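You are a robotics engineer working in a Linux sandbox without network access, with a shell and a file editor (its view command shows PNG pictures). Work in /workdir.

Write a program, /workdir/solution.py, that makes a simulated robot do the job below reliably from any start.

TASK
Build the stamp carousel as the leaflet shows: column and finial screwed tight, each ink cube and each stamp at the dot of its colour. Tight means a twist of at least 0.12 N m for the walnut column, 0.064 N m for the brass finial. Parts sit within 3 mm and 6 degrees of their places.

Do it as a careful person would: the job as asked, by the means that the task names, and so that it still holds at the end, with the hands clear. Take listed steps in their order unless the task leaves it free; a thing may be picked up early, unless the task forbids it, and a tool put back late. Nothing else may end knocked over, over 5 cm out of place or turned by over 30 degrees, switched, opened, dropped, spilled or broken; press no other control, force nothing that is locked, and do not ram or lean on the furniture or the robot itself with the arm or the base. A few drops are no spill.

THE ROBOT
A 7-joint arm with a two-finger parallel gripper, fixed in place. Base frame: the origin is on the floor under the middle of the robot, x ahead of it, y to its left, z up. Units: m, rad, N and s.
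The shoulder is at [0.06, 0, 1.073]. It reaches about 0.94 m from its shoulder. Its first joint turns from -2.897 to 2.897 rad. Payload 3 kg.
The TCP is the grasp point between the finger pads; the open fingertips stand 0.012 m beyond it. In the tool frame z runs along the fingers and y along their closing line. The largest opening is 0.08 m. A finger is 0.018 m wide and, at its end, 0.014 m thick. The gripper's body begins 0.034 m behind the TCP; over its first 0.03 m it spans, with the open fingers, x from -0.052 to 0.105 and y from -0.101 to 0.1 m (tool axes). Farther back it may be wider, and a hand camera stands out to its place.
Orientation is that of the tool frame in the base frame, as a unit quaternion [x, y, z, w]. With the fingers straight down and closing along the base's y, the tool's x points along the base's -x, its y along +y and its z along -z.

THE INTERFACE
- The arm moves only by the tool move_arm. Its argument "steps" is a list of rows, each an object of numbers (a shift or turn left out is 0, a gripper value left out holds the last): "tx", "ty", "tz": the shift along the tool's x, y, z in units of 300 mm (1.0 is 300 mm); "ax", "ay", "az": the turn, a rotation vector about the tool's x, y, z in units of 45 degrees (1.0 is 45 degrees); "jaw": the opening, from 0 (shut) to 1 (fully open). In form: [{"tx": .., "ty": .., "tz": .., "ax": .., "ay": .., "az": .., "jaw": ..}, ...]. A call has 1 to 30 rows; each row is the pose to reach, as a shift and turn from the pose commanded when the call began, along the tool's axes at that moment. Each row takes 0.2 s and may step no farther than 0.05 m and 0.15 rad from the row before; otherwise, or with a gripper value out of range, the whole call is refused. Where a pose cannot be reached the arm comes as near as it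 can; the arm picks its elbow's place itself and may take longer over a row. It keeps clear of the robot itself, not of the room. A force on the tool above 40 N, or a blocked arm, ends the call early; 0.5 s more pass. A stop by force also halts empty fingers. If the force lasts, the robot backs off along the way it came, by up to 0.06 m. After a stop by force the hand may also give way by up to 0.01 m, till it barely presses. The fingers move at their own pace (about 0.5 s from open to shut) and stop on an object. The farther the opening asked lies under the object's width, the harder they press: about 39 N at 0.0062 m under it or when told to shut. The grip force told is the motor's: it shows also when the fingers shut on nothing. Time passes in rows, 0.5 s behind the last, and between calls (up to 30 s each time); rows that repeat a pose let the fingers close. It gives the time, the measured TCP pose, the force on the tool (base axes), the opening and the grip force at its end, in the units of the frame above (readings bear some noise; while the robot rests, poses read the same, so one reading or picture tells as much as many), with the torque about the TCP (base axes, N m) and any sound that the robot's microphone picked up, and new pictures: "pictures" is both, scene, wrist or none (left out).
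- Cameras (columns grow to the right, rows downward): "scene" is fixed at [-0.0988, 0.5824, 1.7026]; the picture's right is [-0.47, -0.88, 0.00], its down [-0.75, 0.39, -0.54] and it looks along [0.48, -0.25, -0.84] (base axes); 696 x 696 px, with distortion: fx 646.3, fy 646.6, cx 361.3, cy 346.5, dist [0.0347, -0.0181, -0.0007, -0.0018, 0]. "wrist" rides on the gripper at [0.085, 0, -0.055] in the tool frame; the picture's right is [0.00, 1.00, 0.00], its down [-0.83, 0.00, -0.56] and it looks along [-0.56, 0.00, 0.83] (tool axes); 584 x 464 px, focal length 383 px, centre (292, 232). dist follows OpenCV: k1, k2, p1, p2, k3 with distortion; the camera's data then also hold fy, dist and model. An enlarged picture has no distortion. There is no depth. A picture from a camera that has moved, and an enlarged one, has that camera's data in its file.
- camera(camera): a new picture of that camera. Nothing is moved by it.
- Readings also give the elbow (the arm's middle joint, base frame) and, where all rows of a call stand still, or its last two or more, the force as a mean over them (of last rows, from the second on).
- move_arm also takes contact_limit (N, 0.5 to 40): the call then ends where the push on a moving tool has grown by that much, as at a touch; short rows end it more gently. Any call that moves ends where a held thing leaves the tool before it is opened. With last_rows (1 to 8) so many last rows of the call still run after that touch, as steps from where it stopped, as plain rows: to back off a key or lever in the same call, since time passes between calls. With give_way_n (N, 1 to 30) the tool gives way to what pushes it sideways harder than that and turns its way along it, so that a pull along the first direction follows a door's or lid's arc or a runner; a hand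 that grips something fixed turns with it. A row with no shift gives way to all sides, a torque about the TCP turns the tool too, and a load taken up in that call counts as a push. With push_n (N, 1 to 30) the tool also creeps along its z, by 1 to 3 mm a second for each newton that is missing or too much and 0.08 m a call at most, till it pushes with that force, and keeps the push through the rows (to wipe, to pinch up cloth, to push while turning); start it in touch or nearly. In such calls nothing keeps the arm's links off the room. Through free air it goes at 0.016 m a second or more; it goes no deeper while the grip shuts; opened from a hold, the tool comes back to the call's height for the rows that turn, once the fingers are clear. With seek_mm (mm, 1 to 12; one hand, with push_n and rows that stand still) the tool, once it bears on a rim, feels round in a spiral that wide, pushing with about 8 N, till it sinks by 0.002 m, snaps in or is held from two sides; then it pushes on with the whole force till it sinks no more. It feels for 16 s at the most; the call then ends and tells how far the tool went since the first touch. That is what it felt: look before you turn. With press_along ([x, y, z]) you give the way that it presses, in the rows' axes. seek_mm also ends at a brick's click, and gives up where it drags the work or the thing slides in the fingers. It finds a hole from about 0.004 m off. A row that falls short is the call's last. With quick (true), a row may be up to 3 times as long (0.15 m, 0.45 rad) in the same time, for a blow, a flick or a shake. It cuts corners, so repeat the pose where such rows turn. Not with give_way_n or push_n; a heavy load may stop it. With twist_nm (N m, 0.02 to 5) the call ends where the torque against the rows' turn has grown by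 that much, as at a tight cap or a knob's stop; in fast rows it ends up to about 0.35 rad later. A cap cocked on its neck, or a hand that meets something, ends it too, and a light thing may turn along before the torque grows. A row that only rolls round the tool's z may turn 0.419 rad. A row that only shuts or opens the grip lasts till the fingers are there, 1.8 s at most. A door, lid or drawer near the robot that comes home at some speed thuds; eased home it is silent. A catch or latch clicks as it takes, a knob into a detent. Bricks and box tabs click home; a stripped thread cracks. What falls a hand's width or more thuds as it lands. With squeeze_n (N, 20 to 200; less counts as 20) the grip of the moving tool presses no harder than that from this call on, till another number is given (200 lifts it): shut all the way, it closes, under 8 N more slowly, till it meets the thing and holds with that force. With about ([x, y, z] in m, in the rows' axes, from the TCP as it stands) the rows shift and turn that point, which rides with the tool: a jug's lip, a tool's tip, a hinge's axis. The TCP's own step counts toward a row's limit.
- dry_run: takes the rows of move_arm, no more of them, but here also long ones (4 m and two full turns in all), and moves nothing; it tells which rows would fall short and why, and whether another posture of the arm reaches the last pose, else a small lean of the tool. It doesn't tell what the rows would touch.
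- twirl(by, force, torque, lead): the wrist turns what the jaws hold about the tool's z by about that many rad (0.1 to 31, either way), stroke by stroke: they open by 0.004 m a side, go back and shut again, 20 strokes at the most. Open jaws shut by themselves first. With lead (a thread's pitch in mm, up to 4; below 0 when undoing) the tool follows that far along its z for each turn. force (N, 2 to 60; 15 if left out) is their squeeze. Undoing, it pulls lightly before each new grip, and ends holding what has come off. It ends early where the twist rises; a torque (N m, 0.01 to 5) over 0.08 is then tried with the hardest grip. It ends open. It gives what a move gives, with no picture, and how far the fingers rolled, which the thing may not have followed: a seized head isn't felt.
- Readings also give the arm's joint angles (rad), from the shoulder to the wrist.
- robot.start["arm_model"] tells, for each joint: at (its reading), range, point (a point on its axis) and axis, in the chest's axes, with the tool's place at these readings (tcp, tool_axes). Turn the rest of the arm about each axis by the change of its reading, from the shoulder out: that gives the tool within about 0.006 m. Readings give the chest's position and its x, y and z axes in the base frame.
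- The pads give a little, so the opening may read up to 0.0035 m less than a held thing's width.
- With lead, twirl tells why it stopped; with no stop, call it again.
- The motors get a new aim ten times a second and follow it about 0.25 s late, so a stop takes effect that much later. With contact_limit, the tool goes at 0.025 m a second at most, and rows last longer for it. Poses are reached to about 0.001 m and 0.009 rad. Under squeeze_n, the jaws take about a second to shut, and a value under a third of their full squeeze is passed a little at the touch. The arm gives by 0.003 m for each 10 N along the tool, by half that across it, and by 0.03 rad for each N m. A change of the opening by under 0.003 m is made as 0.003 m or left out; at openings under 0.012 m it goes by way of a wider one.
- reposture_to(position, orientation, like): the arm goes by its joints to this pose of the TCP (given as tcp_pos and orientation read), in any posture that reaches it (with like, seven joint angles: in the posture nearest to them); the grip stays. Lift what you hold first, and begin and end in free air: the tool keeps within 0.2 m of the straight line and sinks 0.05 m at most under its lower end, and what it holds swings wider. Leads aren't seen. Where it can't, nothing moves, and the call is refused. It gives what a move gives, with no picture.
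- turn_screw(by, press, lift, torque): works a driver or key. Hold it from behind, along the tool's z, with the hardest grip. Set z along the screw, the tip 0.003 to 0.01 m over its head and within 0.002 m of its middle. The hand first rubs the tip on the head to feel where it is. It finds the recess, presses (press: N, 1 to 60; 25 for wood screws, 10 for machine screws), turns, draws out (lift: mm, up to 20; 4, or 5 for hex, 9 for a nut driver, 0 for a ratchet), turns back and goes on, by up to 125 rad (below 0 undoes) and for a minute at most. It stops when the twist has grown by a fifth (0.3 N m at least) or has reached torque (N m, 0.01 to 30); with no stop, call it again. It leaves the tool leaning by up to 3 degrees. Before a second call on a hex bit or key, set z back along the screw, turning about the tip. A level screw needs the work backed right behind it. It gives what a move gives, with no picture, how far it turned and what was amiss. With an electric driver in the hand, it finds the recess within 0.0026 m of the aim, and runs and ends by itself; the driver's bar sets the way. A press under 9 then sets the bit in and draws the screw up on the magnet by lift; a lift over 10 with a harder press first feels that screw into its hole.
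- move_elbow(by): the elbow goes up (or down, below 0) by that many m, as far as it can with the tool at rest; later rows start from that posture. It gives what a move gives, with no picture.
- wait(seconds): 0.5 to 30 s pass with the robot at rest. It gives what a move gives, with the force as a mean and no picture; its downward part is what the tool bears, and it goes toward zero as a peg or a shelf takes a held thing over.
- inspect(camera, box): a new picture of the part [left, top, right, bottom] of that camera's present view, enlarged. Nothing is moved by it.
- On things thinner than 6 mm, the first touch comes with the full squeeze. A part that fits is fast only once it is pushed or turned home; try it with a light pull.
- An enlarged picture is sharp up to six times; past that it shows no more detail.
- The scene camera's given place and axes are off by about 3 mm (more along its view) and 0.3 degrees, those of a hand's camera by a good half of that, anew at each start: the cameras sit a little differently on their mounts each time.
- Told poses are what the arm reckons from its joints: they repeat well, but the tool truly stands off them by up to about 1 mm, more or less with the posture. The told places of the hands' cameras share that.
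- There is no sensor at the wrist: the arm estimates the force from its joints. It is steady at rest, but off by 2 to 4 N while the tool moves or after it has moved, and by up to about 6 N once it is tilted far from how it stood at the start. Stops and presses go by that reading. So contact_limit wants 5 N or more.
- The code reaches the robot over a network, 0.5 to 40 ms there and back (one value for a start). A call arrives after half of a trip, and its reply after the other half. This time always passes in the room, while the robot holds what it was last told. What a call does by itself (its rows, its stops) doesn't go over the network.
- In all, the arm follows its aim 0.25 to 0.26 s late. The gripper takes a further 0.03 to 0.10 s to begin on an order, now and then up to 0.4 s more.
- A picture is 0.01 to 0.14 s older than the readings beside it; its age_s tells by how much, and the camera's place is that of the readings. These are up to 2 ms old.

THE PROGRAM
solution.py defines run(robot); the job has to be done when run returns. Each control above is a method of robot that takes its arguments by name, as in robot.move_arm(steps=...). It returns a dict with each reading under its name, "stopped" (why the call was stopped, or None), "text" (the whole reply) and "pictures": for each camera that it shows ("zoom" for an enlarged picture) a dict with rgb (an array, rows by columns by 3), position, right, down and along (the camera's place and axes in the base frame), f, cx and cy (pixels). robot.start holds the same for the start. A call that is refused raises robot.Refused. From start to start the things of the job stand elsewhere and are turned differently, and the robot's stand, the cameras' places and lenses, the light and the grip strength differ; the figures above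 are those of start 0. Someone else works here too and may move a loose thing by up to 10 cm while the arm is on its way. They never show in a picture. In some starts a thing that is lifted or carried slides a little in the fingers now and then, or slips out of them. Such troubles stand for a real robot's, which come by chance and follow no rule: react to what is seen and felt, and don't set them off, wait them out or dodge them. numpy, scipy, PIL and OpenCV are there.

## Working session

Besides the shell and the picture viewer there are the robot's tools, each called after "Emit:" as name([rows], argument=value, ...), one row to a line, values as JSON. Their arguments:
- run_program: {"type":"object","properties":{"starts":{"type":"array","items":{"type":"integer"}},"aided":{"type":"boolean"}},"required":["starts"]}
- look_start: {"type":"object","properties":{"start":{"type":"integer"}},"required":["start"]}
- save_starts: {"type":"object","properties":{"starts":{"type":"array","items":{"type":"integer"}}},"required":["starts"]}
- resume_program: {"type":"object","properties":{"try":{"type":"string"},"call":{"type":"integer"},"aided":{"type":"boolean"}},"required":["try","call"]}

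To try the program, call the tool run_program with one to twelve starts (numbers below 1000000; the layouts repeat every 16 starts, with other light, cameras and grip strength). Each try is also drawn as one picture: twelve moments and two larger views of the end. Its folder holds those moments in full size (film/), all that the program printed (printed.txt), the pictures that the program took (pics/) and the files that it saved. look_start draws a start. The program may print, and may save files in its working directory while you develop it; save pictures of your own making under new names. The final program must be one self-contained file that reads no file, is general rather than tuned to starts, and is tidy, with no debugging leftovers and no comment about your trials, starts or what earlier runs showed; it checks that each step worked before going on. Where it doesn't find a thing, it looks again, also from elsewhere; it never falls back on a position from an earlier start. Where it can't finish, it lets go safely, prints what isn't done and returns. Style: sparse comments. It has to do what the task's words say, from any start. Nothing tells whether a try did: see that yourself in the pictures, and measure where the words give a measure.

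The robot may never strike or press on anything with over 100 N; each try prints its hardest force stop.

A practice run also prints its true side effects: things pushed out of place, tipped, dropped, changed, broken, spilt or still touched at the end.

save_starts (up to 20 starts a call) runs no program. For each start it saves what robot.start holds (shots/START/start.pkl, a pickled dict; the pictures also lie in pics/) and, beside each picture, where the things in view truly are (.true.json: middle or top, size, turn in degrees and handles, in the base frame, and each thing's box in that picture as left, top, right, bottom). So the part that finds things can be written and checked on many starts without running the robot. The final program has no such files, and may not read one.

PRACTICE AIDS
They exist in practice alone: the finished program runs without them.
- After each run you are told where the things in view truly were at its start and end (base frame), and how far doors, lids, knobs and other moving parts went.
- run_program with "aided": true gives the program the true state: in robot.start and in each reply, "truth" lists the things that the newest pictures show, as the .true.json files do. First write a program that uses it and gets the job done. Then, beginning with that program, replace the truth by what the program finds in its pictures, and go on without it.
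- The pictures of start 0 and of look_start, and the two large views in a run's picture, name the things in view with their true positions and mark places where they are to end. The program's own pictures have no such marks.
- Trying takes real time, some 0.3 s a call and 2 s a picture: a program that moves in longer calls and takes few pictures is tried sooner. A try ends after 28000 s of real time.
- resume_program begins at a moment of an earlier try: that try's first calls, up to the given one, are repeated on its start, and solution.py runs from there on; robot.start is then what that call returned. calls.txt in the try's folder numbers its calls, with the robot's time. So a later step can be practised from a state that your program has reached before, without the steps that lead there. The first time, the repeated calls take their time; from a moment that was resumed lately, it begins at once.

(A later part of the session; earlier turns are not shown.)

```bash
cd /workdir; cat dev/src/a_geometry.py dev/src/b_arm.py dev/src/e_plan.py
```

```text
"""Builds the stamp carousel: ink cubes, column, wheel, finial and stamps, in the leaflet's order."""
import contextlib
import functools
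import itertools

import cv2
import numpy as np
from scipy.spatial import ConvexHull
from scipy.spatial.transform import Rotation

MM = 1e-3
X, Y, Z = np.eye(3)
norm = np.linalg.norm


class Trouble(Exception):
    """A step did not work out; it may be tried again."""


# ---------------------------------------------------------------- geometry

def turn(vector):
    angle = norm(vector)
    if angle < 1e-12:
        return np.eye(3)
    x, y, z = np.asarray(vector) / angle
    k = np.array([[0, -z, y], [z, 0, -x], [-y, x, 0]])
    return np.eye(3) + np.sin(angle) * k + (1 - np.cos(angle)) * k @ k


def turn_vector(R):
    return Rotation.from_matrix(R).as_rotvec()


def unit(v):
    return v / (norm(v, axis=-1, keepdims=True) + 1e-12)


def angle_between(a, b):
    return np.arccos(np.clip(unit(a) @ unit(b), -1, 1))


def swing(a, b):
    """The least turn vector that takes direction a to direction b."""
    return unit(np.cross(a, b)) * angle_between(a, b)


def wrap(angle, period=2 * np.pi):
    return (angle + period / 2) % period - period / 2


def heading(v):
    return np.arctan2(v[1], v[0])


def level(angle):
    return np.array([np.cos(angle), np.sin(angle), 0.0])


def tool_down(yaw):
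    """Fingers straight down, with the tool's x (the camera's side) heading along yaw."""
    return turn(Z * yaw) @ np.diag([1.0, -1.0, -1.0])


class Pose:
    def __init__(self, p, R=None):
        self.p = np.array(p, float)
        self.R = np.eye(3) if R is None else R

    def __matmul__(self, other):
        return Pose(self.place(other.p), self.R @ other.R)

    def __add__(self, shift):
        return Pose(self.p + shift, self.R)

    def inverse(self):
        return Pose(-self.p @ self.R, self.R.T)

    def place(self, points):
        return self.p + points @ self.R.T

    def local(self, points):
        return (points - self.p) @ self.R

    def turned(self, vector, about):
        R = turn(vector)
        return Pose(about + R @ (self.p - about), R @ self.R)

    def is_near(self, other, distance, angle):
        return norm(self.p - other.p) < distance and norm(turn_vector(other.R @ self.R.T)) < angle

    @property
    def axis(self):
        return self.R[:, 2]

    @property
    def yaw(self):
        return heading(self.R[:, 0])

    @property
    def tilt(self):
        return angle_between(self.axis, Z)


# ---------------------------------------------------------------- shapes of the kit (in mm)

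def ring(r, z, centre=(0, 0), n=36):
    a = np.arange(n) * 2 * np.pi / n
    return np.c_[centre[0] + r * np.cos(a), centre[1] + r * np.sin(a), np.full(n, z)]


def square(half, z, centre=(0, 0)):
    return np.array([(centre[0] + half * x, centre[1] + half * y, z) for x, y in ((1, 1), (-1, 1), (-1, -1), (1, -1))])


def lathe(*profile):
    return np.vstack([ring(r, z) for r, z in profile])


def block(xs, ys, zs):
    return np.array(list(itertools.product(xs, ys, zs)), float)


def closed(points):
    return np.vstack([points, points[:1]])


def along_line(line, spacing):
    """Evenly spaced points of a polyline, with its direction there."""
    length = np.r_[0, np.cumsum(norm(np.diff(line, axis=0), axis=1))]
    n = max(2, int(round(length[-1] / spacing)))
    at = (np.arange(n) + 0.5) * length[-1] / n
    i = np.clip(np.searchsorted(length, at) - 1, 0, len(line) - 2)
    direction = unit(line[i + 1] - line[i])
    return line[i] + direction * (at - length[i])[:, None], direction


class Shape:
    """Convex pieces, and the creases and printed edges that show on them."""

    def __init__(self, pieces, creases=(), spacing=2.0):
        self.pieces = [piece * MM for piece in pieces]
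        hulls = [ConvexHull(piece) for piece in self.pieces]
        self.planes = [np.unique(np.round(hull.equations, 6), axis=0) for hull in hulls]
        self.corners = np.vstack(self.pieces)
        low, high = self.corners.min(0), self.corners.max(0)
        self.middle = (low + high) / 2
        self.radius = norm(self.corners - self.middle, axis=1).max()
        lines = [along_line(line * MM, spacing * MM) for line in creases]
        self.creases = [np.vstack([line[k] for line in lines] + [np.zeros((0, 3))]) for k in (0, 1)]
        wires = np.vstack([self.corners] + [
            along_line(hull.points[pair], 4 * MM)[0]
            for hull in hulls for face in hull.simplices for pair in (face[:2], face[1:], face[::2])])
        self.skin = wires[np.unique(np.round(wires / (4 * MM)), axis=0, return_index=True)[1]]

    def gap(self, points):
        return np.min([(points @ planes[:, :3].T + planes[:, 3]).max(1) for planes in self.planes], axis=0)

    def hides(self, points, eye, shrink=0.3 * MM):
        """Which of the points lie behind or inside the shape, as seen from the eye."""
        hidden = np.zeros(len(points), bool)
        for planes in self.planes:
            height = points @ planes[:, :3].T + planes[:, 3] + shrink
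            slope = (eye - points) @ planes[:, :3].T
            at = -height / np.where(abs(slope) < 1e-12, 1e-12, slope)
            enters = np.where(slope < 0, at, 0).max(1)
            leaves = np.where(slope < 0, 1, at).min(1)
            hidden |= np.maximum(enters, 0) < np.minimum(leaves, 1)
        return hidden


def rings(*circles):
    return [closed(ring(r, z)) for r, z in circles]


def rounded_box(half, low, high, r):
    points = []
    for up, around in itertools.product(np.radians([0, 45, 90]), np.radians([0, 45, 90])):
        x, y = half - r + r * np.cos(up) * np.array([np.cos(around), np.sin(around)])
        rise = r * (1 - np.sin(up))
        points.append(block((-x, x), (-y, y), (low + rise, high - rise)))
    return np.unique(np.round(np.vstack(points), 6), axis=0)


RECESSES = [(44, 44), (-44, 44), (-44, -44), (44, -44)]
FOOT_TOP, RECESS_FLOOR, CUBE_HEIGHT = 18 * MM, 12.5 * MM, 21 * MM
COLUMN_SHOULDER, COLUMN_TOP, FINIAL_SEAT = 95 * MM, 125 * MM, 116.3 * MM
WHEEL_DISC, STAMP_RADIUS, KNOB_UNDERSIDE, STAMP_LIFT = 5 * MM, 60 * MM, 45.5 * MM, 14 * MM


def foot_shape():
    slab = rounded_box(75, 0, 12.4, 2.5)
    bars = [(-72, -60.75), (-27.25, 27.25), (60.75, 72)]
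    plate = [block(bar, (-72, 72), (12, 18)) for bar in bars] + [block((-72, 72), bar, (12, 18)) for bar in bars]
    creases = [closed(square(71.9, 18))]
    for centre in RECESSES:
        creases += [closed(square(16.75, 18, centre)), closed(ring(10.9, 12.6, centre))]
    return Shape([slab, *plate, lathe((4, 18), (4, 29), (2.9, 30))], creases, 3.0)


def wheel_shape():
    rim = np.radians(np.linspace(4.6, 55.4, 7))
    sector = [(79.6 * np.cos(a), 79.6 * np.sin(a)) for a in rim] + [(10.8, 6.25)]
    sector = np.array([(x, y, z) for x, y in sector for z in (0, 5)])
    notch = np.array([(73, 6.25, 5), (53, 6.25, 5), (53, -6.25, 5), (73, -6.25, 5)])
    pieces, creases = [lathe((53, 0), (53, 5)), lathe((15, 5), (15, 19), (14, 20))], rings((6.4, 20), (15, 5.1))
    for k in range(6):
        R = turn(Z * k * np.pi / 3)
        pieces.append(sector @ R.T)
        creases += [notch @ R.T, closed(ring(8.45, 5.2, (34, 0))) @ R.T]
    return Shape(pieces, creases, 2.5)


SHAPES = {
    "foot": foot_shape(),
    "wheel": wheel_shape(),
    "cube": Shape([rounded_box(16, 10, 21, 1.2), rounded_box(15.5, 0, 11, 1.0)],
                  [closed(square(15.8, 20.2)), closed(square(16, 10.8))]),
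    "stamp": Shape([lathe((16, 1), (16, 12), (5, 17)), lathe((5, 16), (5, 45)),
                    lathe((9, 44), (12, 47), (12, 58.5), (8, 64))], rings((16, 12), (5, 17), (8, 64))),
    "column": Shape([lathe((14, 0), (14, 4), (11, 7)), lathe((11, 6), (11, 89)), lathe((11, 88), (14, 92), (14, 95)),
                     lathe((6, 94), (6, 115), (4.5, 116.5)), lathe((3, 116), (3, 124), (2, 125))],
                    rings((14, 4), (14, 95), (6, 95), (6, 115))),
    "finial": Shape([lathe((9, 0), (13, 4), (13, 16), (8, 21))], rings((9, 0), (13, 4), (13, 16), (8, 21))),
    "peg": Shape([lathe((4, 0), (4, 13))]),
    "leaflet": Shape([np.vstack([block((-230, 230), (0, 150), [0]), block((-230, 230), [120], [280])])]),
}
BOARD_HALF, BOARD_THICKNESS, MAT_HALF_WIDTH = np.array([380, 135]) * MM, 9 * MM, 130 * MM


# ---------------------------------------------------------------- shape of the hand (tool frame, mm)

HAND_BODY = [block((-22, 22), (-103, 103), (-60, -34)), block((-31, 31), (-106, 106), (-118, -55)),
             block((-53, -28), (-18, 18), (-84, -44)), block((20, 85), (-10, 10), (-102, -68)),
             block((76, 110), (-14, 14), (-85, -49)), block((-46, 46), (-95, 95), (-165, -110))]


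@functools.cache
def hand_boxes(opening):
    half = opening / 2 / MM
    parts = (((-9, 9), (0, 14.5), (-6, 12)), ((-10, 10), (3, 21), (-16, -6)), ((-11, 11), (8, 27), (-35, -16)))
    fingers = [block(xs, np.sort(side * (half + np.array(ys))), zs) for side in (-1, 1) for xs, ys, zs in parts]
    return np.array(HAND_BODY + fingers) * MM


def finger_shape(opening):
    half = opening / 2 / MM
    pieces = []
    for side in (-1, 1):
        pad = block((-9.3, 9.3), side * (half + np.array([0.6, 15])), (-6, 12.3))
        arm = np.vstack([block((-10, 10), side * (half + np.array([7, 15])), [-5]),
                         block((-11.5, 11.5), side * (half + np.array([13, 28])), (-35, -24))])
        pieces += [pad, arm]
    return Shape(pieces)


# ---------------------------------------------------------------- the arm

STANDING_ROWS = 3  # let the arm come to rest
HANDY_YAW = 3.9  # of the tool against the arm's bearing, with the wrist in the middle of its range
SIDEWAYS = 1.7  # with the arm turned farther back than this, the robot's own stand may be in the way


class Chain:
    """The arm's kinematics. In its plain posture the elbow is on top and the wrist is not folded over."""
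    PLAIN_LOW = np.array([-2.75, -1.6, -1, 0.62, -1.5, -0.3, -3.35])
    PLAIN_HIGH = np.array([2.75, 1.6, 1, 2.95, 1.5, 2.95, 1.8])

    def __init__(self, start):
        model = start["arm_model"]
        chest = Pose(start["chest position"], np.array(start["chest axes"], float).T)
        self.at = np.array(model["at"])
        self.points = chest.place(np.array(model["point"]))
        self.axes = unit(np.array(model["axis"]) @ chest.R.T)
        self.tool = Pose(start["tcp_pos"], Rotation.from_quat(start["orientation"]).as_matrix())
        self.shoulder = self.points[0]
        self.low, self.high = np.array(model["range"]).T + [[0.06], [-0.06]]

    def forward(self, q):
        link, points, axes = Pose(np.zeros(3)), [], []
        for point, axis, change in zip(self.points, self.axes, q - self.at):
            points.append(link.place(point))
            axes.append(link.R @ axis)
            link = link.turned(axes[-1] * change, points[-1])
        return link @ self.tool, np.array(points), np.array(axes)

    def bearing(self, p):
        return heading(p - self.shoulder)

    def forearm(self, q):
        """Centres of balls that cover the forearm and the wrist."""
        _, points, axes = self.forward(q)
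        line = points[3] + np.linspace(0.25, 1, 7)[:, None] * (points[5] - points[3])
        housing = points[6] + axes[6] * (axes[6] @ (points[5] - points[6]))
        return np.vstack([line + 0.06 * axes[5], line - 0.06 * axes[5], housing])

    def reach(self, q, pose, free=slice(None)):
        """Joint angles for a tool pose, got by the least change of the free joints, as the arm itself does it."""
        q = np.array(q)
        for _ in range(30):
            tool, points, axes = self.forward(q)
            error = np.r_[pose.p - tool.p, 0.3 * turn_vector(pose.R @ tool.R.T)]
            if norm(error) < 1e-3:
                return q
            J = np.hstack([np.cross(axes, tool.p - points), 0.3 * axes]).T[:, free]
            step = J.T @ np.linalg.solve(J @ J.T + 1e-4 * np.eye(6), error)
            q[free] += step * min(1, 0.5 / abs(step).max())
            q[3] = max(q[3], self.PLAIN_LOW[3] - 0.08)
        return None

    def solve(self, pose):
        """Joint angles of the plain posture for a tool pose, or None if it is not comfortably within reach."""
        wrist = pose.p - 0.21 * pose.axis
        if not 0.2 < norm(wrist - self.shoulder) < 0.81:
            return None
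        bearing = self.bearing(wrist)
        roll = wrap(bearing + np.pi - lean_and_yaw(pose.R)[1] + 0.8) - 0.8
        q = self.reach([bearing, 0.4, 0, 1.9, 0, 0.8, roll], pose, [0, 1, 3, 4, 5, 6])
        return q if q is not None and np.all((self.PLAIN_LOW < q) & (q < self.PLAIN_HIGH)) else None


def lean_and_yaw(R):
    lean = swing(-Z, R[:, 2])
    return lean, heading(turn(-lean) @ R[:, 0])


def glide(a, b, yaw_hint=0.0, shift=0.04, angle=0.12):
    """Poses from a to b; of the ways round, the one whose change of yaw is nearest to the hint."""
    (lean_a, yaw_a), (lean_b, yaw_b) = lean_and_yaw(a.R), lean_and_yaw(b.R)
    change = yaw_hint + wrap(yaw_b - yaw_a - yaw_hint)
    n = int(max(norm(b.p - a.p) / shift, (abs(change) + norm(lean_b - lean_a)) / angle)) + 1
    return [Pose(a.p + (b.p - a.p) * t, turn(lean_a + (lean_b - lean_a) * t) @ tool_down(yaw_a + change * t))
            for t in np.arange(1, n + 1) / n]


class Arm:
    FULL_OPENING = 0.08

    def __init__(self, robot):
        self.robot = robot
        self.chain = Chain(robot.start)
        self.read(robot.start)

    def read(self, reply):
        self.reply = reply
        self.pose = Pose(reply["tcp_pos"], Rotation.from_quat(reply["orientation"]).as_matrix())
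        self.joints = np.array(reply["joint angles"])
        self.opening = reply["opening"]
        self.grip = reply["gripper_force"]
        return reply["stopped"]

    def rows(self, poses):
        rows, last = [], np.zeros(3)
        for pose in poses:
            step = self.pose.inverse() @ pose
            vector = turn_vector(step.R)
            last = min(vector, vector - 2 * np.pi * unit(vector), key=lambda way: norm(way - last))
            values = np.r_[step.p / 0.3, last / (np.pi / 4)].tolist()
            rows.append(dict(zip(("tx", "ty", "tz", "ax", "ay", "az"), values)))
        return rows

    def would_reach(self, poses):
        some = poses[::-(len(poses) // 30 + 1)][::-1]
        return "would fall short" not in self.robot.dry_run(steps=self.rows(some))

    def follow(self, poses, **options):
        """Runs through the poses; returns why the arm stopped early, if it did."""
        poses = glide(self.pose, poses[0], shift=0.049, angle=0.145)[:-1] + poses
        calls = -(-len(poses) // 22)
        size = -(-len(poses) // calls)
        for first in range(0, len(poses), size):
            some = poses[first:first + size]
            stopped = self.read(self.robot.move_arm(steps=self.rows(some), pictures="none", **options))
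            if stopped:
                return stopped
            if not self.pose.is_near(some[-1], 8 * MM, 0.05):
                return "the arm fell short"
        return None

    def move(self, pose, shift=0.03, **options):
        return self.follow(glide(self.pose, pose, shift=shift) + [pose] * STANDING_ROWS, **options)

    def settle(self, pose):
        for share in (0.8, 0.6, 0.5, 0.5):
            if self.pose.is_near(pose, 0.4 * MM, 0.006):
                break
            stopped = self.move(pose + (self.pose.p - pose.p) * (1 - share))
            if stopped:
                return stopped
        return None

    def creep(self, pose, limit=6, shift=2 * MM):
        """A slow, straight move that ends at a touch."""
        return self.follow(glide(self.pose, pose, shift=shift), contact_limit=limit)

    def set_jaws(self, opening):
        row = {"jaw": float(min(opening / self.FULL_OPENING, 1))}
        self.read(self.robot.move_arm(steps=[row, row], pictures="none"))

    def reposture(self, pose):
        return self.read(self.robot.reposture_to(
            position=pose.p.tolist(), orientation=Rotation.from_matrix(pose.R).as_quat().tolist(),
            like=self.chain.solve(pose).tolist()))

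    def twirl(self, by, lead, torque):
        """Returns how far the fingers rolled, and whether they met that torque."""
        stopped = self.read(self.robot.twirl(by=by, lead=lead, torque=torque))
        return abs(self.reply.get("fingers rolled", 0)), "torque asked for" in (stopped or "")


# ---------------------------------------------------------------- planning

GRIPS = {  # heights along a part's axis at which it may be gripped, with its width there; the first serves to fit it
    "cube": ((14, 32), (9, 32)), "finial": ((8, 26), (14, 26)), "wheel": ((13, 30),),
    "stamp": ((53, 24), (7, 32), (30, 10)), "column": ((104, 12), (75, 22), (45, 22))}
LENGTHS = {"finial": 21, "stamp": 64}  # of the parts that can also be gripped by their ends
SETTLES_FROM = {"cube": 0.2, "finial": 0.2, "wheel": 0.03, "stamp": 0.06, "column": 0.05}
GRIP_DEPTH, JAW_ROOM, HOVER, FOREARM_RADIUS = 7 * MM, 13 * MM, 60 * MM, 78 * MM
STANCES = np.array([tool_down(0) @ turn(Y * pitch) for pitch in np.radians(np.arange(-60, 61))])


def distances(boxes, points):
    return norm(np.maximum(boxes[:, :1] - points, points - boxes[:, -1:]).clip(0), axis=2)


class Grasp:
    def __init__(self, part, height, width, around, lean, depth, aside):
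        self.style = (height, *lean, depth, aside)
        self.width = width * MM
        self.opening = self.width + JAW_ROOM
        R = turn(Z * around) @ turn(lean) @ tool_down(0)
        self.hand = Pose(Z * height * MM + R @ [aside, 0, -depth], R)
        self.tool = part.pose @ self.hand
        self.hover = self.tool + -HOVER * self.tool.axis
        self.lean = angle_between(self.tool.axis, -Z)


class Planner:
    def __init__(self, bench, arm):
        self.bench, self.arm = bench, arm
        self.barred = []  # tool poses to which the arm found no way

    def is_free(self, tool, opening, margin, close=(), load=None):
        """Whether the hand, and its load (a part and its pose in the hand), keep clear of everything."""
        bench = self.bench
        boxes = hand_boxes(opening)
        corners = tool.place(boxes.reshape(-1, 3))
        if np.any(corners[:, 2] + BOARD_THICKNESS * (bench.inset(corners) < -3 * MM) < bench.board.p[2] + 2 * MM):
            return False
        skin = None
        if load:
            skin = (tool @ load[1]).place(load[0].shape.skin)
        for part in bench.others(load and load[0]):
            if norm(part.middle - tool.p) > part.shape.radius + 0.2:
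                continue
            room = 1 * MM if part in close else margin
            near = boxes[distances(boxes, tool.local(part.middle))[:, 0] < part.shape.radius + room]
            if len(near) and distances(near, tool.local(part.pose.place(part.shape.skin))).min() < room:
                return False
            points = corners if skin is None or part in close else np.vstack([corners, skin])
            points = points[norm(points - part.middle, axis=1) < part.shape.radius + room]
            if len(points) and part.shape.gap(part.pose.local(points)).min() < 0.7 * room:
                return False
        return True

    def is_forearm_free(self, q, load=None):
        balls = self.arm.chain.forearm(q)
        if balls[:, 2].min() < self.bench.board.p[2] + FOREARM_RADIUS:
            return False
        for part in self.bench.others(load and load[0]):
            near = balls[norm(balls - part.middle, axis=1) < part.shape.radius + FOREARM_RADIUS]
            if len(near) and norm(part.pose.local(near)[:, None] - part.shape.skin, axis=2).min() < FOREARM_RADIUS:
                return False
        return True

    def is_handy(self, tool, load=None):
        if any(tool.is_near(pose, 15 * MM, 0.35) for pose in self.barred):
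            return False
        q = self.arm.chain.solve(tool)
        return q is not None and self.is_forearm_free(q, load)

    def can_stand(self, tool, opening, margin=10 * MM, load=None):
        return self.is_free(tool, opening, margin, (), load) and self.is_handy(tool, load)

    def can_work(self, tool, retreat, opening, margin, close=(), load=None):
        """Whether the tool can get to a pose along a straight line, and back."""
        close = (self.bench.foot, self.bench.wheel, *close)
        return (all(self.is_free(tool + retreat * t, opening, margin, close, load) for t in (0, 0.25, 0.5, 1))
                and all(self.is_handy(tool + retreat * t, load) for t in (0, 1)))

    def can_follow(self, poses, load, twist):
        """Whether the joints stay within range from where they are, with the elbow twisted by no more than that."""
        chain, q = self.arm.chain, self.arm.joints
        low, high = np.minimum(chain.low, q - 0.02), np.maximum(chain.high, q + 0.02)
        was_free = False
        for pose in poses:
            q = chain.reach(q, pose)
            if q is None or np.any((q < low) | (q > high)):
                return False
            if self.is_forearm_free(q, load):
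                was_free = True
            elif was_free:
                return False
        return was_free and abs(q[2]) < twist and abs(q[4]) < 1.8 and self.arm.would_reach(poses)

    def awkwardness(self, tool):
        """How far the wrist is rolled from the middle of its range."""
        return abs(wrap(lean_and_yaw(tool.R)[1] - self.arm.chain.bearing(tool.p) - HANDY_YAW))

    def route(self, goal, load, twist, onward=None):
        """Up, across and down, no higher than need be; None if that cannot be done from the present posture."""
        start, chain = self.arm.pose, self.arm.chain
        joints = chain.solve(goal)
        roll = 0 if joints is None else joints[6] - self.arm.joints[6] - 0.5 * (self.arm.joints[4] - joints[4])
        hint = wrap(chain.bearing(goal.p) - chain.bearing(start.p)) - roll
        shift, tries = 0.03 if load else 0.04, 0
        usual = np.clip(start.p[2], goal.p[2], goal.p[2] + 0.08)
        for z in dict.fromkeys([usual, (usual + goal.p[2]) / 2, goal.p[2], *usual + np.r_[0:0.1:0.015, 0.12:0.3:0.04]]):
            a, b = (pose + Z * max(z - pose.p[2], 0) for pose in (start, goal))
            across = glide(a, b, hint, 0.02, 0.2)[:-1]
            if all(self.is_free(pose, self.arm.opening, 14 * MM, (), load) for pose in across):
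                legs = [glide(start, a, shift=shift), glide(a, b, hint, shift), glide(b, goal, shift=shift)]
                if self.can_follow(sum(legs, []) + glide(goal, onward or goal), load, twist):
                    return list(itertools.compress(legs, (z - start.p[2] > 2 * MM, True, z - goal.p[2] > 2 * MM)))
                tries += 1
                if tries > 6:
                    break
        return None

    def grasps(self, part, straight):
        """Ways to grip the part as it lies, the plainest first."""
        up = part.pose.R[2]
        if part.kind == "cube":
            arounds = np.arange(4) * np.pi / 2
        else:
            first = up if abs(up[2]) < 0.999 else self.bench.board.R[:, 0] @ part.pose.R
            arounds = heading(first) + np.arange(24) * np.pi / 12
        pitches = [0] if straight else np.radians(np.arange(-176, 184, 4))
        grips = [(rank, height, width, Y * pitch) for rank, (height, width) in enumerate(GRIPS[part.kind])
                 for pitch in pitches if not (straight and rank)]
        if part.kind in LENGTHS and not straight:
            grips += [(3, LENGTHS[part.kind] / 2, LENGTHS[part.kind], X * side * np.pi / 2) for side in (1, -1)]
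        offsets = [(GRIP_DEPTH, 0)] + ([(GRIP_DEPTH, 3 * MM), (GRIP_DEPTH, -3 * MM)] if straight else [(9 * MM, 0)])
        ranked = []
        for rank, height, width, lean in grips:
            R = turn(lean)
            for around in arounds:
                _, roll, steepness = up @ turn(Z * around) @ R
                for depth, aside in offsets if abs(roll) < 0.5 and steepness > 0.55 else ():
                    grasp = Grasp(part, height, width, around, lean, depth, aside)
                    cost = grasp.lean + 2 * abs(roll) + 0.3 * rank + 100 * depth + 200 * abs(aside)
                    ranked.append((cost + 0.1 * self.awkwardness(grasp.tool), grasp))
        return [grasp for _, grasp in sorted(ranked, key=lambda entry: entry[0])]

    def can_take(self, part, grasp, margin):
        return self.can_work(grasp.tool, grasp.hover.p - grasp.tool.p, grasp.opening, margin, [part])

    def straight_grasp(self, part, liking=None):
        if rest_of(part.pose) != UPRIGHT:
            return None
        grasps = self.grasps(part, straight=True)
        if liking:
            grasps.sort(key=lambda grasp: norm(grasp.tool.R - liking.tool.R) > 0.3)
        return next((grasp for margin in (8 * MM, 4 * MM) for grasp in grasps if self.can_take(part, grasp, margin)),
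                    None)

    def grasp_in_notch(self, stamp):
        """A grasp of a hanging stamp; the fingers close across its notch if they can."""
        outward = self.bench.home(stamp).R[:, 0]
        for grasp in sorted(self.grasps(stamp, straight=True), key=lambda g: round(2 * abs(g.tool.R[:, 1] @ outward))):
            if self.can_take(stamp, grasp, 4 * MM):
                return grasp
        raise Trouble(f"the hand cannot get at the {stamp.name}")

    def free_spots(self, part):
        """Places on the mat with room all round, at a handy reach."""
        bench = self.bench
        spots = bench.board.place(block(np.arange(-0.32, 0.33, 0.02), np.arange(-0.08, 0.09, 0.02), [0]))
        room = np.full(len(spots), 0.1)
        for other in bench.others(part):
            skin = other.pose.place(other.shape.skin[::4])
            room = np.minimum(room, norm(spots[:, None, :2] - skin[:, :2], axis=2).min(1))
        reach = norm((spots - bench.shoulder)[:, :2], axis=1)
        behind = (abs(heading((spots - bench.shoulder).T)) - SIDEWAYS).clip(0)
        cost = 0.1 * norm(spots - part.middle, axis=1) + 2 * (abs(reach - 0.56) - 0.13).clip(0) + 0.25 * behind - room
        chosen = []
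        for i in np.argsort(cost):
            if room[i] > 35 * MM and all(norm(spots[i] - spot) > 35 * MM for spot in chosen):
                chosen.append(spots[i])
        return chosen[:24]

    def set_down_stance(self, part, hand, rest, opening):
        """The tool's pose over a spot at the origin that leaves the part nearest to that rest, and how near."""
        held = hand.inverse()
        aim = (0, SIDE_TILT.get(part.kind, np.inf), np.pi)[rest]
        misses = abs(np.arccos(np.clip(STANCES[:, 2] @ held.axis, -1, 1)) - aim)
        floors = (STANCES[:, 2] @ held.place(part.shape.corners).T).min(1)
        clearances = (STANCES[:, 2] @ hand_boxes(opening).reshape(-1, 3).T).min(1) - floors
        misses[clearances < 2.5 * MM] = np.inf
        best = (misses - 0.01 * STANCES[:, 0, 0]).argmin()
        if misses[best] > SETTLES_FROM[part.kind] + 0.1 * (rest == ON_SIDE):
            return None, np.inf
        x, y, _ = STANCES[best] @ held.place(part.shape.middle)
        return Pose([-x, -y, -floors[best]], STANCES[best]), misses[best]

    def can_stand_up(self, part, pose, opening):
        """Whether the hand could come slantwise at the top end of a part lying there."""
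        R = tool_down(heading(pose.axis) + np.pi) @ turn(Y * 0.87)
        tool = Pose(pose.place(Z * GRIPS[part.kind][0][0] * MM) - 0.015 * R[:, 2], R)
        retreat = -tool.axis * 1.3 * HOVER
        return (self.can_work(tool, retreat, opening, 20 * MM, (), (part, tool.inverse() @ pose))
                and abs(self.arm.chain.solve(tool + retreat)[0]) < SIDEWAYS)

    def set_downs(self, part, hand, rest, opening, spots):
        """Tool poses at which the part may be let go in that rest, the best first."""
        stance, _ = self.set_down_stance(part, hand, rest, opening)
        if stance is None:
            return
        load = (part, hand.inverse())
        for choosy, spot in itertools.product((True, False) if rest == ON_SIDE else (False,), spots):
            for tool in sorted((Pose(spot, turn(Z * k * np.pi / 6)) @ stance for k in range(12)), key=self.awkwardness):
                if (not choosy or self.can_stand_up(part, tool @ load[1], opening)) and all(
                        self.can_work(tool, way * HOVER, opening, 10 * MM, (), load) for way in (Z, -tool.axis)):
                    yield tool

    def removal(self, part):
        """A grasp, and the rest to leave the part in, that bring it nearer to standing within easy reach."""
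        spots = self.free_spots(part)
        grasps = self.grasps(part, straight=False)
        styles = {grasp.style: grasp for grasp in grasps}
        for rest in range(max(rest_of(part.pose), ON_SIDE) + 1):
            misses = {style: self.set_down_stance(part, grasp.hand, rest, grasp.opening)[1]
                      for style, grasp in styles.items()}
            usable = sorted((g for g in grasps if misses[g.style] < 1), key=lambda g: int(misses[g.style] / 0.07))
            for margin, grasp in itertools.product((8 * MM, 4 * MM), usable):
                if misses[grasp.style] < 1 and self.can_take(part, grasp, margin):
                    if any(self.set_downs(part, grasp.hand, rest, grasp.opening, spots)):
                        return grasp, rest
                    misses[grasp.style] = np.inf
        return None, None
```

```bash
cd /workdir; cat dev/src/f_worker.py
```

```text
# ---------------------------------------------------------------- looking, picking and carrying

SLIDING = np.array([0.2 * MM, 0.3 * MM, 3 * MM, 0.005, 0.004, 0.03])
PIVOTING = np.array([2 * MM, 0.3 * MM, 3 * MM, 0.02, 0.1, 0.02])
MOUNT_SLACK = np.array([2 * MM, 2 * MM, 2 * MM, 0.004, 0.004, 0.004])
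WHOLE_BOARD = (-0.27, 0, 0.27)


class Worker:
    def __init__(self, robot):
        self.robot = robot
        self.arm = Arm(robot)
        self.bench = Bench(self.arm.chain.shoulder)
        self.planner = Planner(self.bench, self.arm)
        pictures = robot.start["pictures"]
        self.wrist, self.scene = (Camera(name, np.array(pictures[name]["rgb"].shape[1::-1]))
                                  for name in ("wrist", "scene"))
        self.lens = View(pictures["wrist"], self.wrist)
        self.mount = self.arm.pose.inverse() @ self.lens.told
        self.held = self.grasp = self.in_hand = None
        self.lost = set()
        self.was_stopped = False

    @property
    def load(self):
        return self.held and (self.held, self.in_hand)

    def look(self, point=None, radius=None):
        """A picture from the hand; enlarged, if a point is given."""
        if point is None:
            picture = self.robot.camera(camera="wrist")["pictures"]["wrist"]
        else:
            size, local = self.wrist.size, (self.arm.pose @ self.mount).local(point)
            half = np.round(size * np.clip(radius * self.lens.f / local[2] / size[1], 1 / 12, 1 / 2))
            centre = np.round(np.clip(local[:2] / local[2] * self.lens.f + self.lens.centre, half, size - half))
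            box = [int(value) for value in (*(centre - half), *(centre + half))]
            picture = self.robot.inspect(camera="wrist", box=box)["pictures"]["zoom"]
        if self.held:
            self.held.pose = self.arm.pose @ self.in_hand
        return View(picture, self.wrist, (finger_shape(self.arm.opening).pieces, self.arm.pose))

    def look_at(self, part):
        return self.look(part.middle, part.shape.radius + 14 * MM)

    def overview(self):
        reply = self.robot.inspect(camera="scene", box=[0, 0, *map(int, self.scene.size)])
        return View(reply["pictures"]["zoom"], self.scene)

    def viewpoint(self, point, yaw, slants, distance):
        """A tool pose from which the camera looks at the point, at the first of the slants that can be had."""
        for slant in slants:
            R = tool_down(yaw) @ turn(Y * (angle_between(self.mount.axis, Z) - slant))
            tool = Pose(point - R @ (self.mount.axis * distance + self.mount.p), R)
            if self.planner.can_stand(tool, self.arm.opening, 20 * MM, self.load):
                return tool
        return None

    def perch(self, point):
        """A tool pose at or over the point with the fingers down, turned little from the present one."""
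        yaw = lean_and_yaw(self.arm.pose.R)[1]
        for rise, more in itertools.product((0, 0.03, 0.06, 0.1), sorted(np.arange(-5, 6) * 0.6, key=abs)):
            tool = Pose(point + Z * rise, tool_down(yaw + more))
            if self.planner.can_stand(tool, self.arm.opening):
                return tool
        raise Trouble("there is no place to look from")

    def check(self, stopped=None):
        """Raises if the load has gone, or if the arm was stopped."""
        if self.held and (self.arm.opening < self.grasp.width - 6 * MM or self.arm.grip < 3):
            part, self.held = self.held, None
            part.pose = None
            self.lost.add(part)
            raise Trouble(f"the {part.name} slipped out of the fingers")
        if stopped:
            raise Trouble(stopped)

    def way_to(self, goal, onward=None):
        """A route to the goal, in a posture that allows it to go straight on to another pose; or None."""
        legs = None if self.was_stopped else self.planner.route(goal, self.load, 1.7 if self.held else 0.9, onward)
        self.was_stopped = False
        if not legs:
            self.unwind(goal)
            legs = self.planner.route(goal, self.load, 1.7, onward)
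        if not legs:
            self.planner.barred += [goal, onward or goal]
        return legs

    def visit(self, goals, onward=None):
        """Goes to the first of the goals to which there is a way; tells whether there was one."""
        for goal in filter(None, goals):
            legs = self.way_to(goal, onward)
            if legs:
                legs[-1] += [goal] * STANDING_ROWS
                for leg in legs:
                    stopped = self.arm.follow(leg)
                    self.was_stopped = bool(stopped)
                    self.check(stopped)
                return True
        return False

    def travel(self, goal, onward=None):
        if not self.visit([goal], onward):
            raise Trouble("the arm finds no way to its goal")

    def unwind(self, goal):
        """Brings the arm back to its plain posture, high over the bench and turned toward the goal."""
        arm, chain, z = self.arm, self.arm.chain, self.bench.board.p[2] + 0.3
        here, there = chain.bearing(arm.pose.p), chain.bearing(goal.p)
        bearing = np.clip(here + np.clip(wrap(there - here), -0.7, 0.7), -SIDEWAYS, SIDEWAYS)
        roll = np.clip(wrap(lean_and_yaw(goal.R)[1] - there - HANDY_YAW), -2, 2)
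        x, y, _ = chain.shoulder + 0.52 * level(bearing)
        plain = Pose([x, y, z], tool_down(bearing + HANDY_YAW + roll))
        arm.move(arm.pose + Z * max(z - arm.pose.p[2], 0))
        try:
            self.check(arm.reposture(plain))
        except self.robot.Refused:
            arm.move(Pose(plain.p, tool_down(lean_and_yaw(arm.pose.R)[1])))
            self.check(arm.reposture(plain))

    # ------------------------------------------------------------ finding things

    def sweep(self, along, out=-0.04, yaw=0.0, distance=0.42):
        """Pictures of the bench from above, at places along the board."""
        board, views = self.bench.board, []
        points = [board.place(np.array([x, out, 0])) for x in along]
        if norm(points[-1] - self.arm.pose.p) < norm(points[0] - self.arm.pose.p):
            points.reverse()
        for point in points:
            tools = (self.viewpoint(point, board.yaw - np.pi / 2 + yaw + more, (0.3, 0.45, 0.6, 0.15, 0.75), distance)
                     for more in (0, 0.6, -0.6, 1.2, -1.2))
            if self.visit(tools):
                views.append(self.look())
        return views

    def survey(self):
        bench = self.bench
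        self.arm.set_jaws(Arm.FULL_OPENING)
        self.scene.balance(self.overview())
        bench.map_board([self.overview()])
        views = self.sweep(WHOLE_BOARD)
        if not views:
            raise Trouble("the board is out of reach")
        self.wrist.balance(views[len(views) // 2])
        views = [View(view.picture, self.wrist, view.fingers) for view in views]
        poses = [pose for view, z in itertools.product(views, bench.board.p[2] + np.arange(-8, 9) * 4 * MM)
                 for pose in poses_from_dots(view, FOOT_DOTS, z)[:1]]
        if not bench.accept(bench.foot, bench.best_of(bench.foot, poses, views, shift_grid(2 * MM, 2 * MM)), 0.3):
            raise Trouble("the foot is not in view")
        bench.map_board(views + [self.overview()], bench.foot.pose.p[2])
        self.lost = {part for part in bench.parts[1:] if not bench.search(part, views, 0.4)}
        for part in bench.parts:
            if part in self.lost:
                with contextlib.suppress(Trouble):
                    self.find(part)
        self.calibrate()
        bench.map_board(views + [self.overview()], bench.foot.pose.p[2])
        for part in bench.loose():
            part.pose = bench.settle(part, part.pose, views)
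        if bench.column.pose and rest_of(bench.column.pose) == UPRIGHT:
            bench.peg.pose = bench.column.pose
        bench.foot.placed = True

    def take_stock(self):
        """Looks anew where the carousel and the loose parts are."""
        bench, views = self.bench, self.sweep(WHOLE_BOARD)
        for part in [bench.wheel, bench.foot, *bench.parts[2:]]:
            if views and (part is bench.top_base or not part.placed) and not bench.is_covered(part):
                found = part.pose and bench.remeasure(part, views) or bench.search(part, views)
                (self.lost.discard if found else self.lost.add)(part)

    def calibrate(self):
        """Learns how the camera sits on the hand, from pictures of the foot taken all round."""
        foot, views = self.bench.foot, []
        centre = foot.pose.p + Z * FOOT_TOP
        for yaw, slant in ((1.7, 0.6), (2.4, 0.2), (3.1, 0.6), (3.9, 0.9), (4.6, 0.6), (5.3, 0.2), (6.0, 0.6)):
            tools = (self.viewpoint(centre, self.arm.chain.bearing(centre) + yaw, [slant], distance)
                     for distance in (0.23, 0.28, 0.33))
            if self.visit(tools):
                views.append(self.look())
        others = self.bench.others(foot)
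        pose = fit(foot.shape, foot.pose, views, others, LEVEL, reaches=(6, 5, 4, 3, 2, 1.2, 0.7),
                   mount_slack=MOUNT_SLACK)
        if len(views) < 3 or min(edge_match(foot.shape, pose, view, others)[0] for view in views) < 0.4:
            self.wrist.correction = Pose(np.zeros(3))
            raise Trouble("the pictures of the foot disagree")
        foot.pose = pose

    def find(self, part):
        """Looks for a part from here, and then from farther and farther afield."""
        self.lost.add(part)
        looks = ((0.55, lambda: [self.look()]),
                 (0.35, lambda: self.sweep(WHOLE_BOARD)),
                 (0.3, lambda: self.sweep((-0.42, -0.14, 0.14, 0.42), 0.06, 0.9, 0.36)),
                 (0.3, lambda: self.sweep((-0.42, -0.14, 0.14, 0.42), -0.1, -0.9, 0.36)),
                 (0.22, lambda: self.sweep(WHOLE_BOARD, -0.1)),
                 (0.25, lambda: [self.overview()]))
        for least, look in looks:
            views = look()
            if views and self.bench.search(part, views, least):
                self.lost.discard(part)
                return
        raise Trouble(f"the {part.name} is nowhere to be seen")

    def look_twice(self, tool, take):
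        """Pictures from another side, and then from the tool pose itself."""
        views = []
        sides = [tool.turned(tool.axis * angle, tool.p) for angle in np.outer((2.3, 1.7, 1.1, 0.6), (1, -1)).flat]
        sides += [tool + (0.04 * Z + 0.07 * level(k * np.pi / 3)) for k in range(6)]
        if self.visit(side for side in sides if self.planner.can_stand(side, self.arm.opening)):
            views.append(take())
        self.travel(tool)
        return views + [take()]

    # ------------------------------------------------------------ handling things

    def choose_grasp(self, part, liking=None, just_move=False):
        """A grasp within reach, and the rest to set the part down in; no rest, if it can be fitted from that grasp."""
        for _ in range(30):
            grasp = None if just_move else self.planner.straight_grasp(part, liking)
            grasp, rest = (grasp, None) if grasp else self.planner.removal(part)
            if not grasp or self.way_to(grasp.hover, grasp.tool):
                return grasp, rest
        return None, None

    def fetch(self, part, just_move=False):
        """Takes the part by its proper grip, after standing it up or bringing it nearer if need be."""
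        bench, moved = self.bench, []
        if self.held:
            raise Trouble(f"the {self.held.name} is still in the hand")
        for _ in range(12):
            if part in self.lost:
                self.find(part)
            self.arm.set_jaws(Arm.FULL_OPENING)
            grasp, rest = self.choose_grasp(part)
            before = part.middle
            lookout = grasp.hover if grasp else self.perch(before + Z * 0.08)
            if not bench.remeasure(part, self.look_twice(lookout, lambda: self.look_at(part))):
                self.find(part)
                continue
            if norm(part.middle - before) > 8 * MM:
                continue
            grasp, rest = self.choose_grasp(part, grasp, just_move)
            if not grasp:
                moved.append(self.make_room(part, moved))
                continue
            self.take(part, grasp)
            if rest is None:
                return
            self.put_aside(rest)
            if just_move:
                return
        raise Trouble(f"the {part.name} cannot be taken")

    def make_room(self, part, moved):
        """Moves one more neighbour out of the way, and returns it."""
        neighbours = [other for other in self.bench.loose()
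                      if other not in (part, *moved) and norm(other.middle - part.middle) < other.shape.radius + 0.1]
        for other in sorted(neighbours, key=lambda other: norm(other.middle - part.middle)):
            if self.planner.removal(other)[0]:
                self.fetch(other, just_move=True)
                return other
        self.lost.add(part)
        raise Trouble(f"the hand cannot get at the {part.name}")

    def take(self, part, grasp):
        self.close_on(part, grasp)
        self.unhook()
        self.check(self.arm.move(self.arm.pose + Z * 22 * MM, shift=8 * MM))

    def close_on(self, part, grasp):
        arm = self.arm
        arm.set_jaws(grasp.opening)
        self.travel(grasp.hover, grasp.tool)
        if not arm.creep(grasp.tool, limit=8, shift=5 * MM):
            self.check(arm.settle(grasp.tool))
        elif norm(arm.pose.p - grasp.tool.p) < 3 * MM:
            self.check(arm.move(arm.pose + Z * 2 * MM))
        else:
            raise Trouble(f"the fingers met something on their way to the {part.name}")
        miss = arm.pose.inverse() @ grasp.tool  # the closing fingers undo it across the pads
        in_hand = Pose(miss.p * (X + Z), turn(turn_vector(miss.R) * Y)) @ grasp.hand.inverse()
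        arm.set_jaws(0)
        if not -4.5 * MM < arm.opening - grasp.width < 1.5 * MM:
            self.lost.add(part)
            raise Trouble(f"the fingers did not close on the {part.name}")
        self.held, self.grasp, self.in_hand = part, grasp, in_hand
        part.placed = False

    def unhook(self):
        """Draws the load out of the wheel, if it is in a notch."""
        arm, bench, part = self.arm, self.bench, self.held
        part.pose = arm.pose @ self.in_hand
        if bench.hangs(part):
            self.check(arm.creep(arm.pose + Z * (bench.home(part).p[2] + STAMP_LIFT - part.pose.p[2])))
            self.check(arm.creep(arm.pose + unit((part.pose.p - bench.wheel.pose.p) * [1, 1, 0]) * 0.045))

    def measure_load(self):
        """Finds how the part sits in the fingers now: it may have slid down, spun or even pivoted."""
        part, tool = self.held, self.arm.pose
        part.pose = tool @ self.in_hand
        view = self.look_at(part)
        grip, jaw_axis = tool @ Pose(Z * GRIP_DEPTH), tool.R[:, 1]
        down = unit(jaw_axis * jaw_axis[2] - Z)

        def fits_from(slides, turns, slack, doubt):
            for slide, vector in itertools.product(slides, turns):
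                pose = (part.pose + down * slide * MM).turned(vector, grip.p)
                pose = fit(part.shape, pose, [view], [], slack, grip, reaches=(2, 1.2, 0.7, 0.5))
                oddness = doubt + 0.004 * abs(slide) + 0.4 * angle_between(pose.axis, part.pose.axis)
                yield edge_match(part.shape, pose, view, [])[0] - oddness, pose

        spins = np.arange(-5, 6) * 0.05 if part is self.bench.wheel else [0]
        fits = list(fits_from((0, 3, 6, 9, -3), np.outer(spins, tool.axis), SLIDING, 0))
        if max(score for score, _ in fits) < 0.65:
            fits += fits_from((0, 4, 8), np.outer(np.arange(-5, 6) * 0.08, jaw_axis), PIVOTING, 0.1)
        score, pose = max(fits, key=lambda entry: entry[0])
        if score < 0.3:
            raise Trouble(f"the {part.name} is not as expected in the fingers")
        part.pose, self.in_hand = pose, tool.inverse() @ pose

    def carrying(self, point, yaw):
        """The tool pose, of that yaw, at which the load stands upright on the point."""
        R = tool_down(yaw)
        R = turn(swing(R @ self.in_hand.axis, Z)) @ R
        return Pose(point - R @ self.in_hand.p, R)

    def lower(self, tool, force=6):
        """Goes down to the tool pose till the load touches; tells how far above that pose it did."""
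        touched = self.arm.creep(tool + -Z * 9 * MM, force)
        self.check(None if touched else f"nothing bears the {self.held.name} where it should")
        return self.arm.pose.p[2] - tool.p[2]

    def release(self):
        part, self.held = self.held, None
        part.pose = self.arm.pose @ self.in_hand
        self.arm.set_jaws(self.grasp.opening)

    def withdraw(self, distance=HOVER):
        self.check(self.arm.move(self.arm.pose + -distance * self.arm.pose.axis, shift=0.02))

    def place_to_put(self, rest, spots):
        """A tool pose at which to let the load go, if possible one that the arm can get to as it is."""
        tools, best = self.planner.set_downs(self.held, self.in_hand.inverse(), rest, self.grasp.opening, spots), None
        for tool in itertools.islice(tools, 10):
            if self.planner.route(tool + Z * 20 * MM, self.load, 1.7, tool):
                return tool
            best = best or tool
        if not best:
            raise Trouble(f"there is no place to put the {self.held.name}")
        return best

    def put_aside(self, rest):
        part = self.held
        part.pose = self.arm.pose @ self.in_hand
        spots = self.planner.free_spots(part)
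        tool = self.place_to_put(rest, spots)
        self.travel(tool + Z * 20 * MM, tool)
        with contextlib.suppress(Trouble):
            self.measure_load()
            tool = self.place_to_put(rest, sorted(spots, key=lambda spot: norm(spot - part.middle)))
        if not self.arm.pose.is_near(tool + Z * 20 * MM, 15 * MM, 0.2):
            self.travel(tool + Z * 20 * MM, tool)
        self.check(self.arm.move(tool + Z * 12 * MM, shift=0.01))
        self.lower(tool)
        self.release()
        self.withdraw()
        yaw = heading(part.pose.axis) if rest == ON_SIDE else part.pose.yaw
        part.pose = part.resting(rest, yaw, self.bench.ground(part.middle))
```

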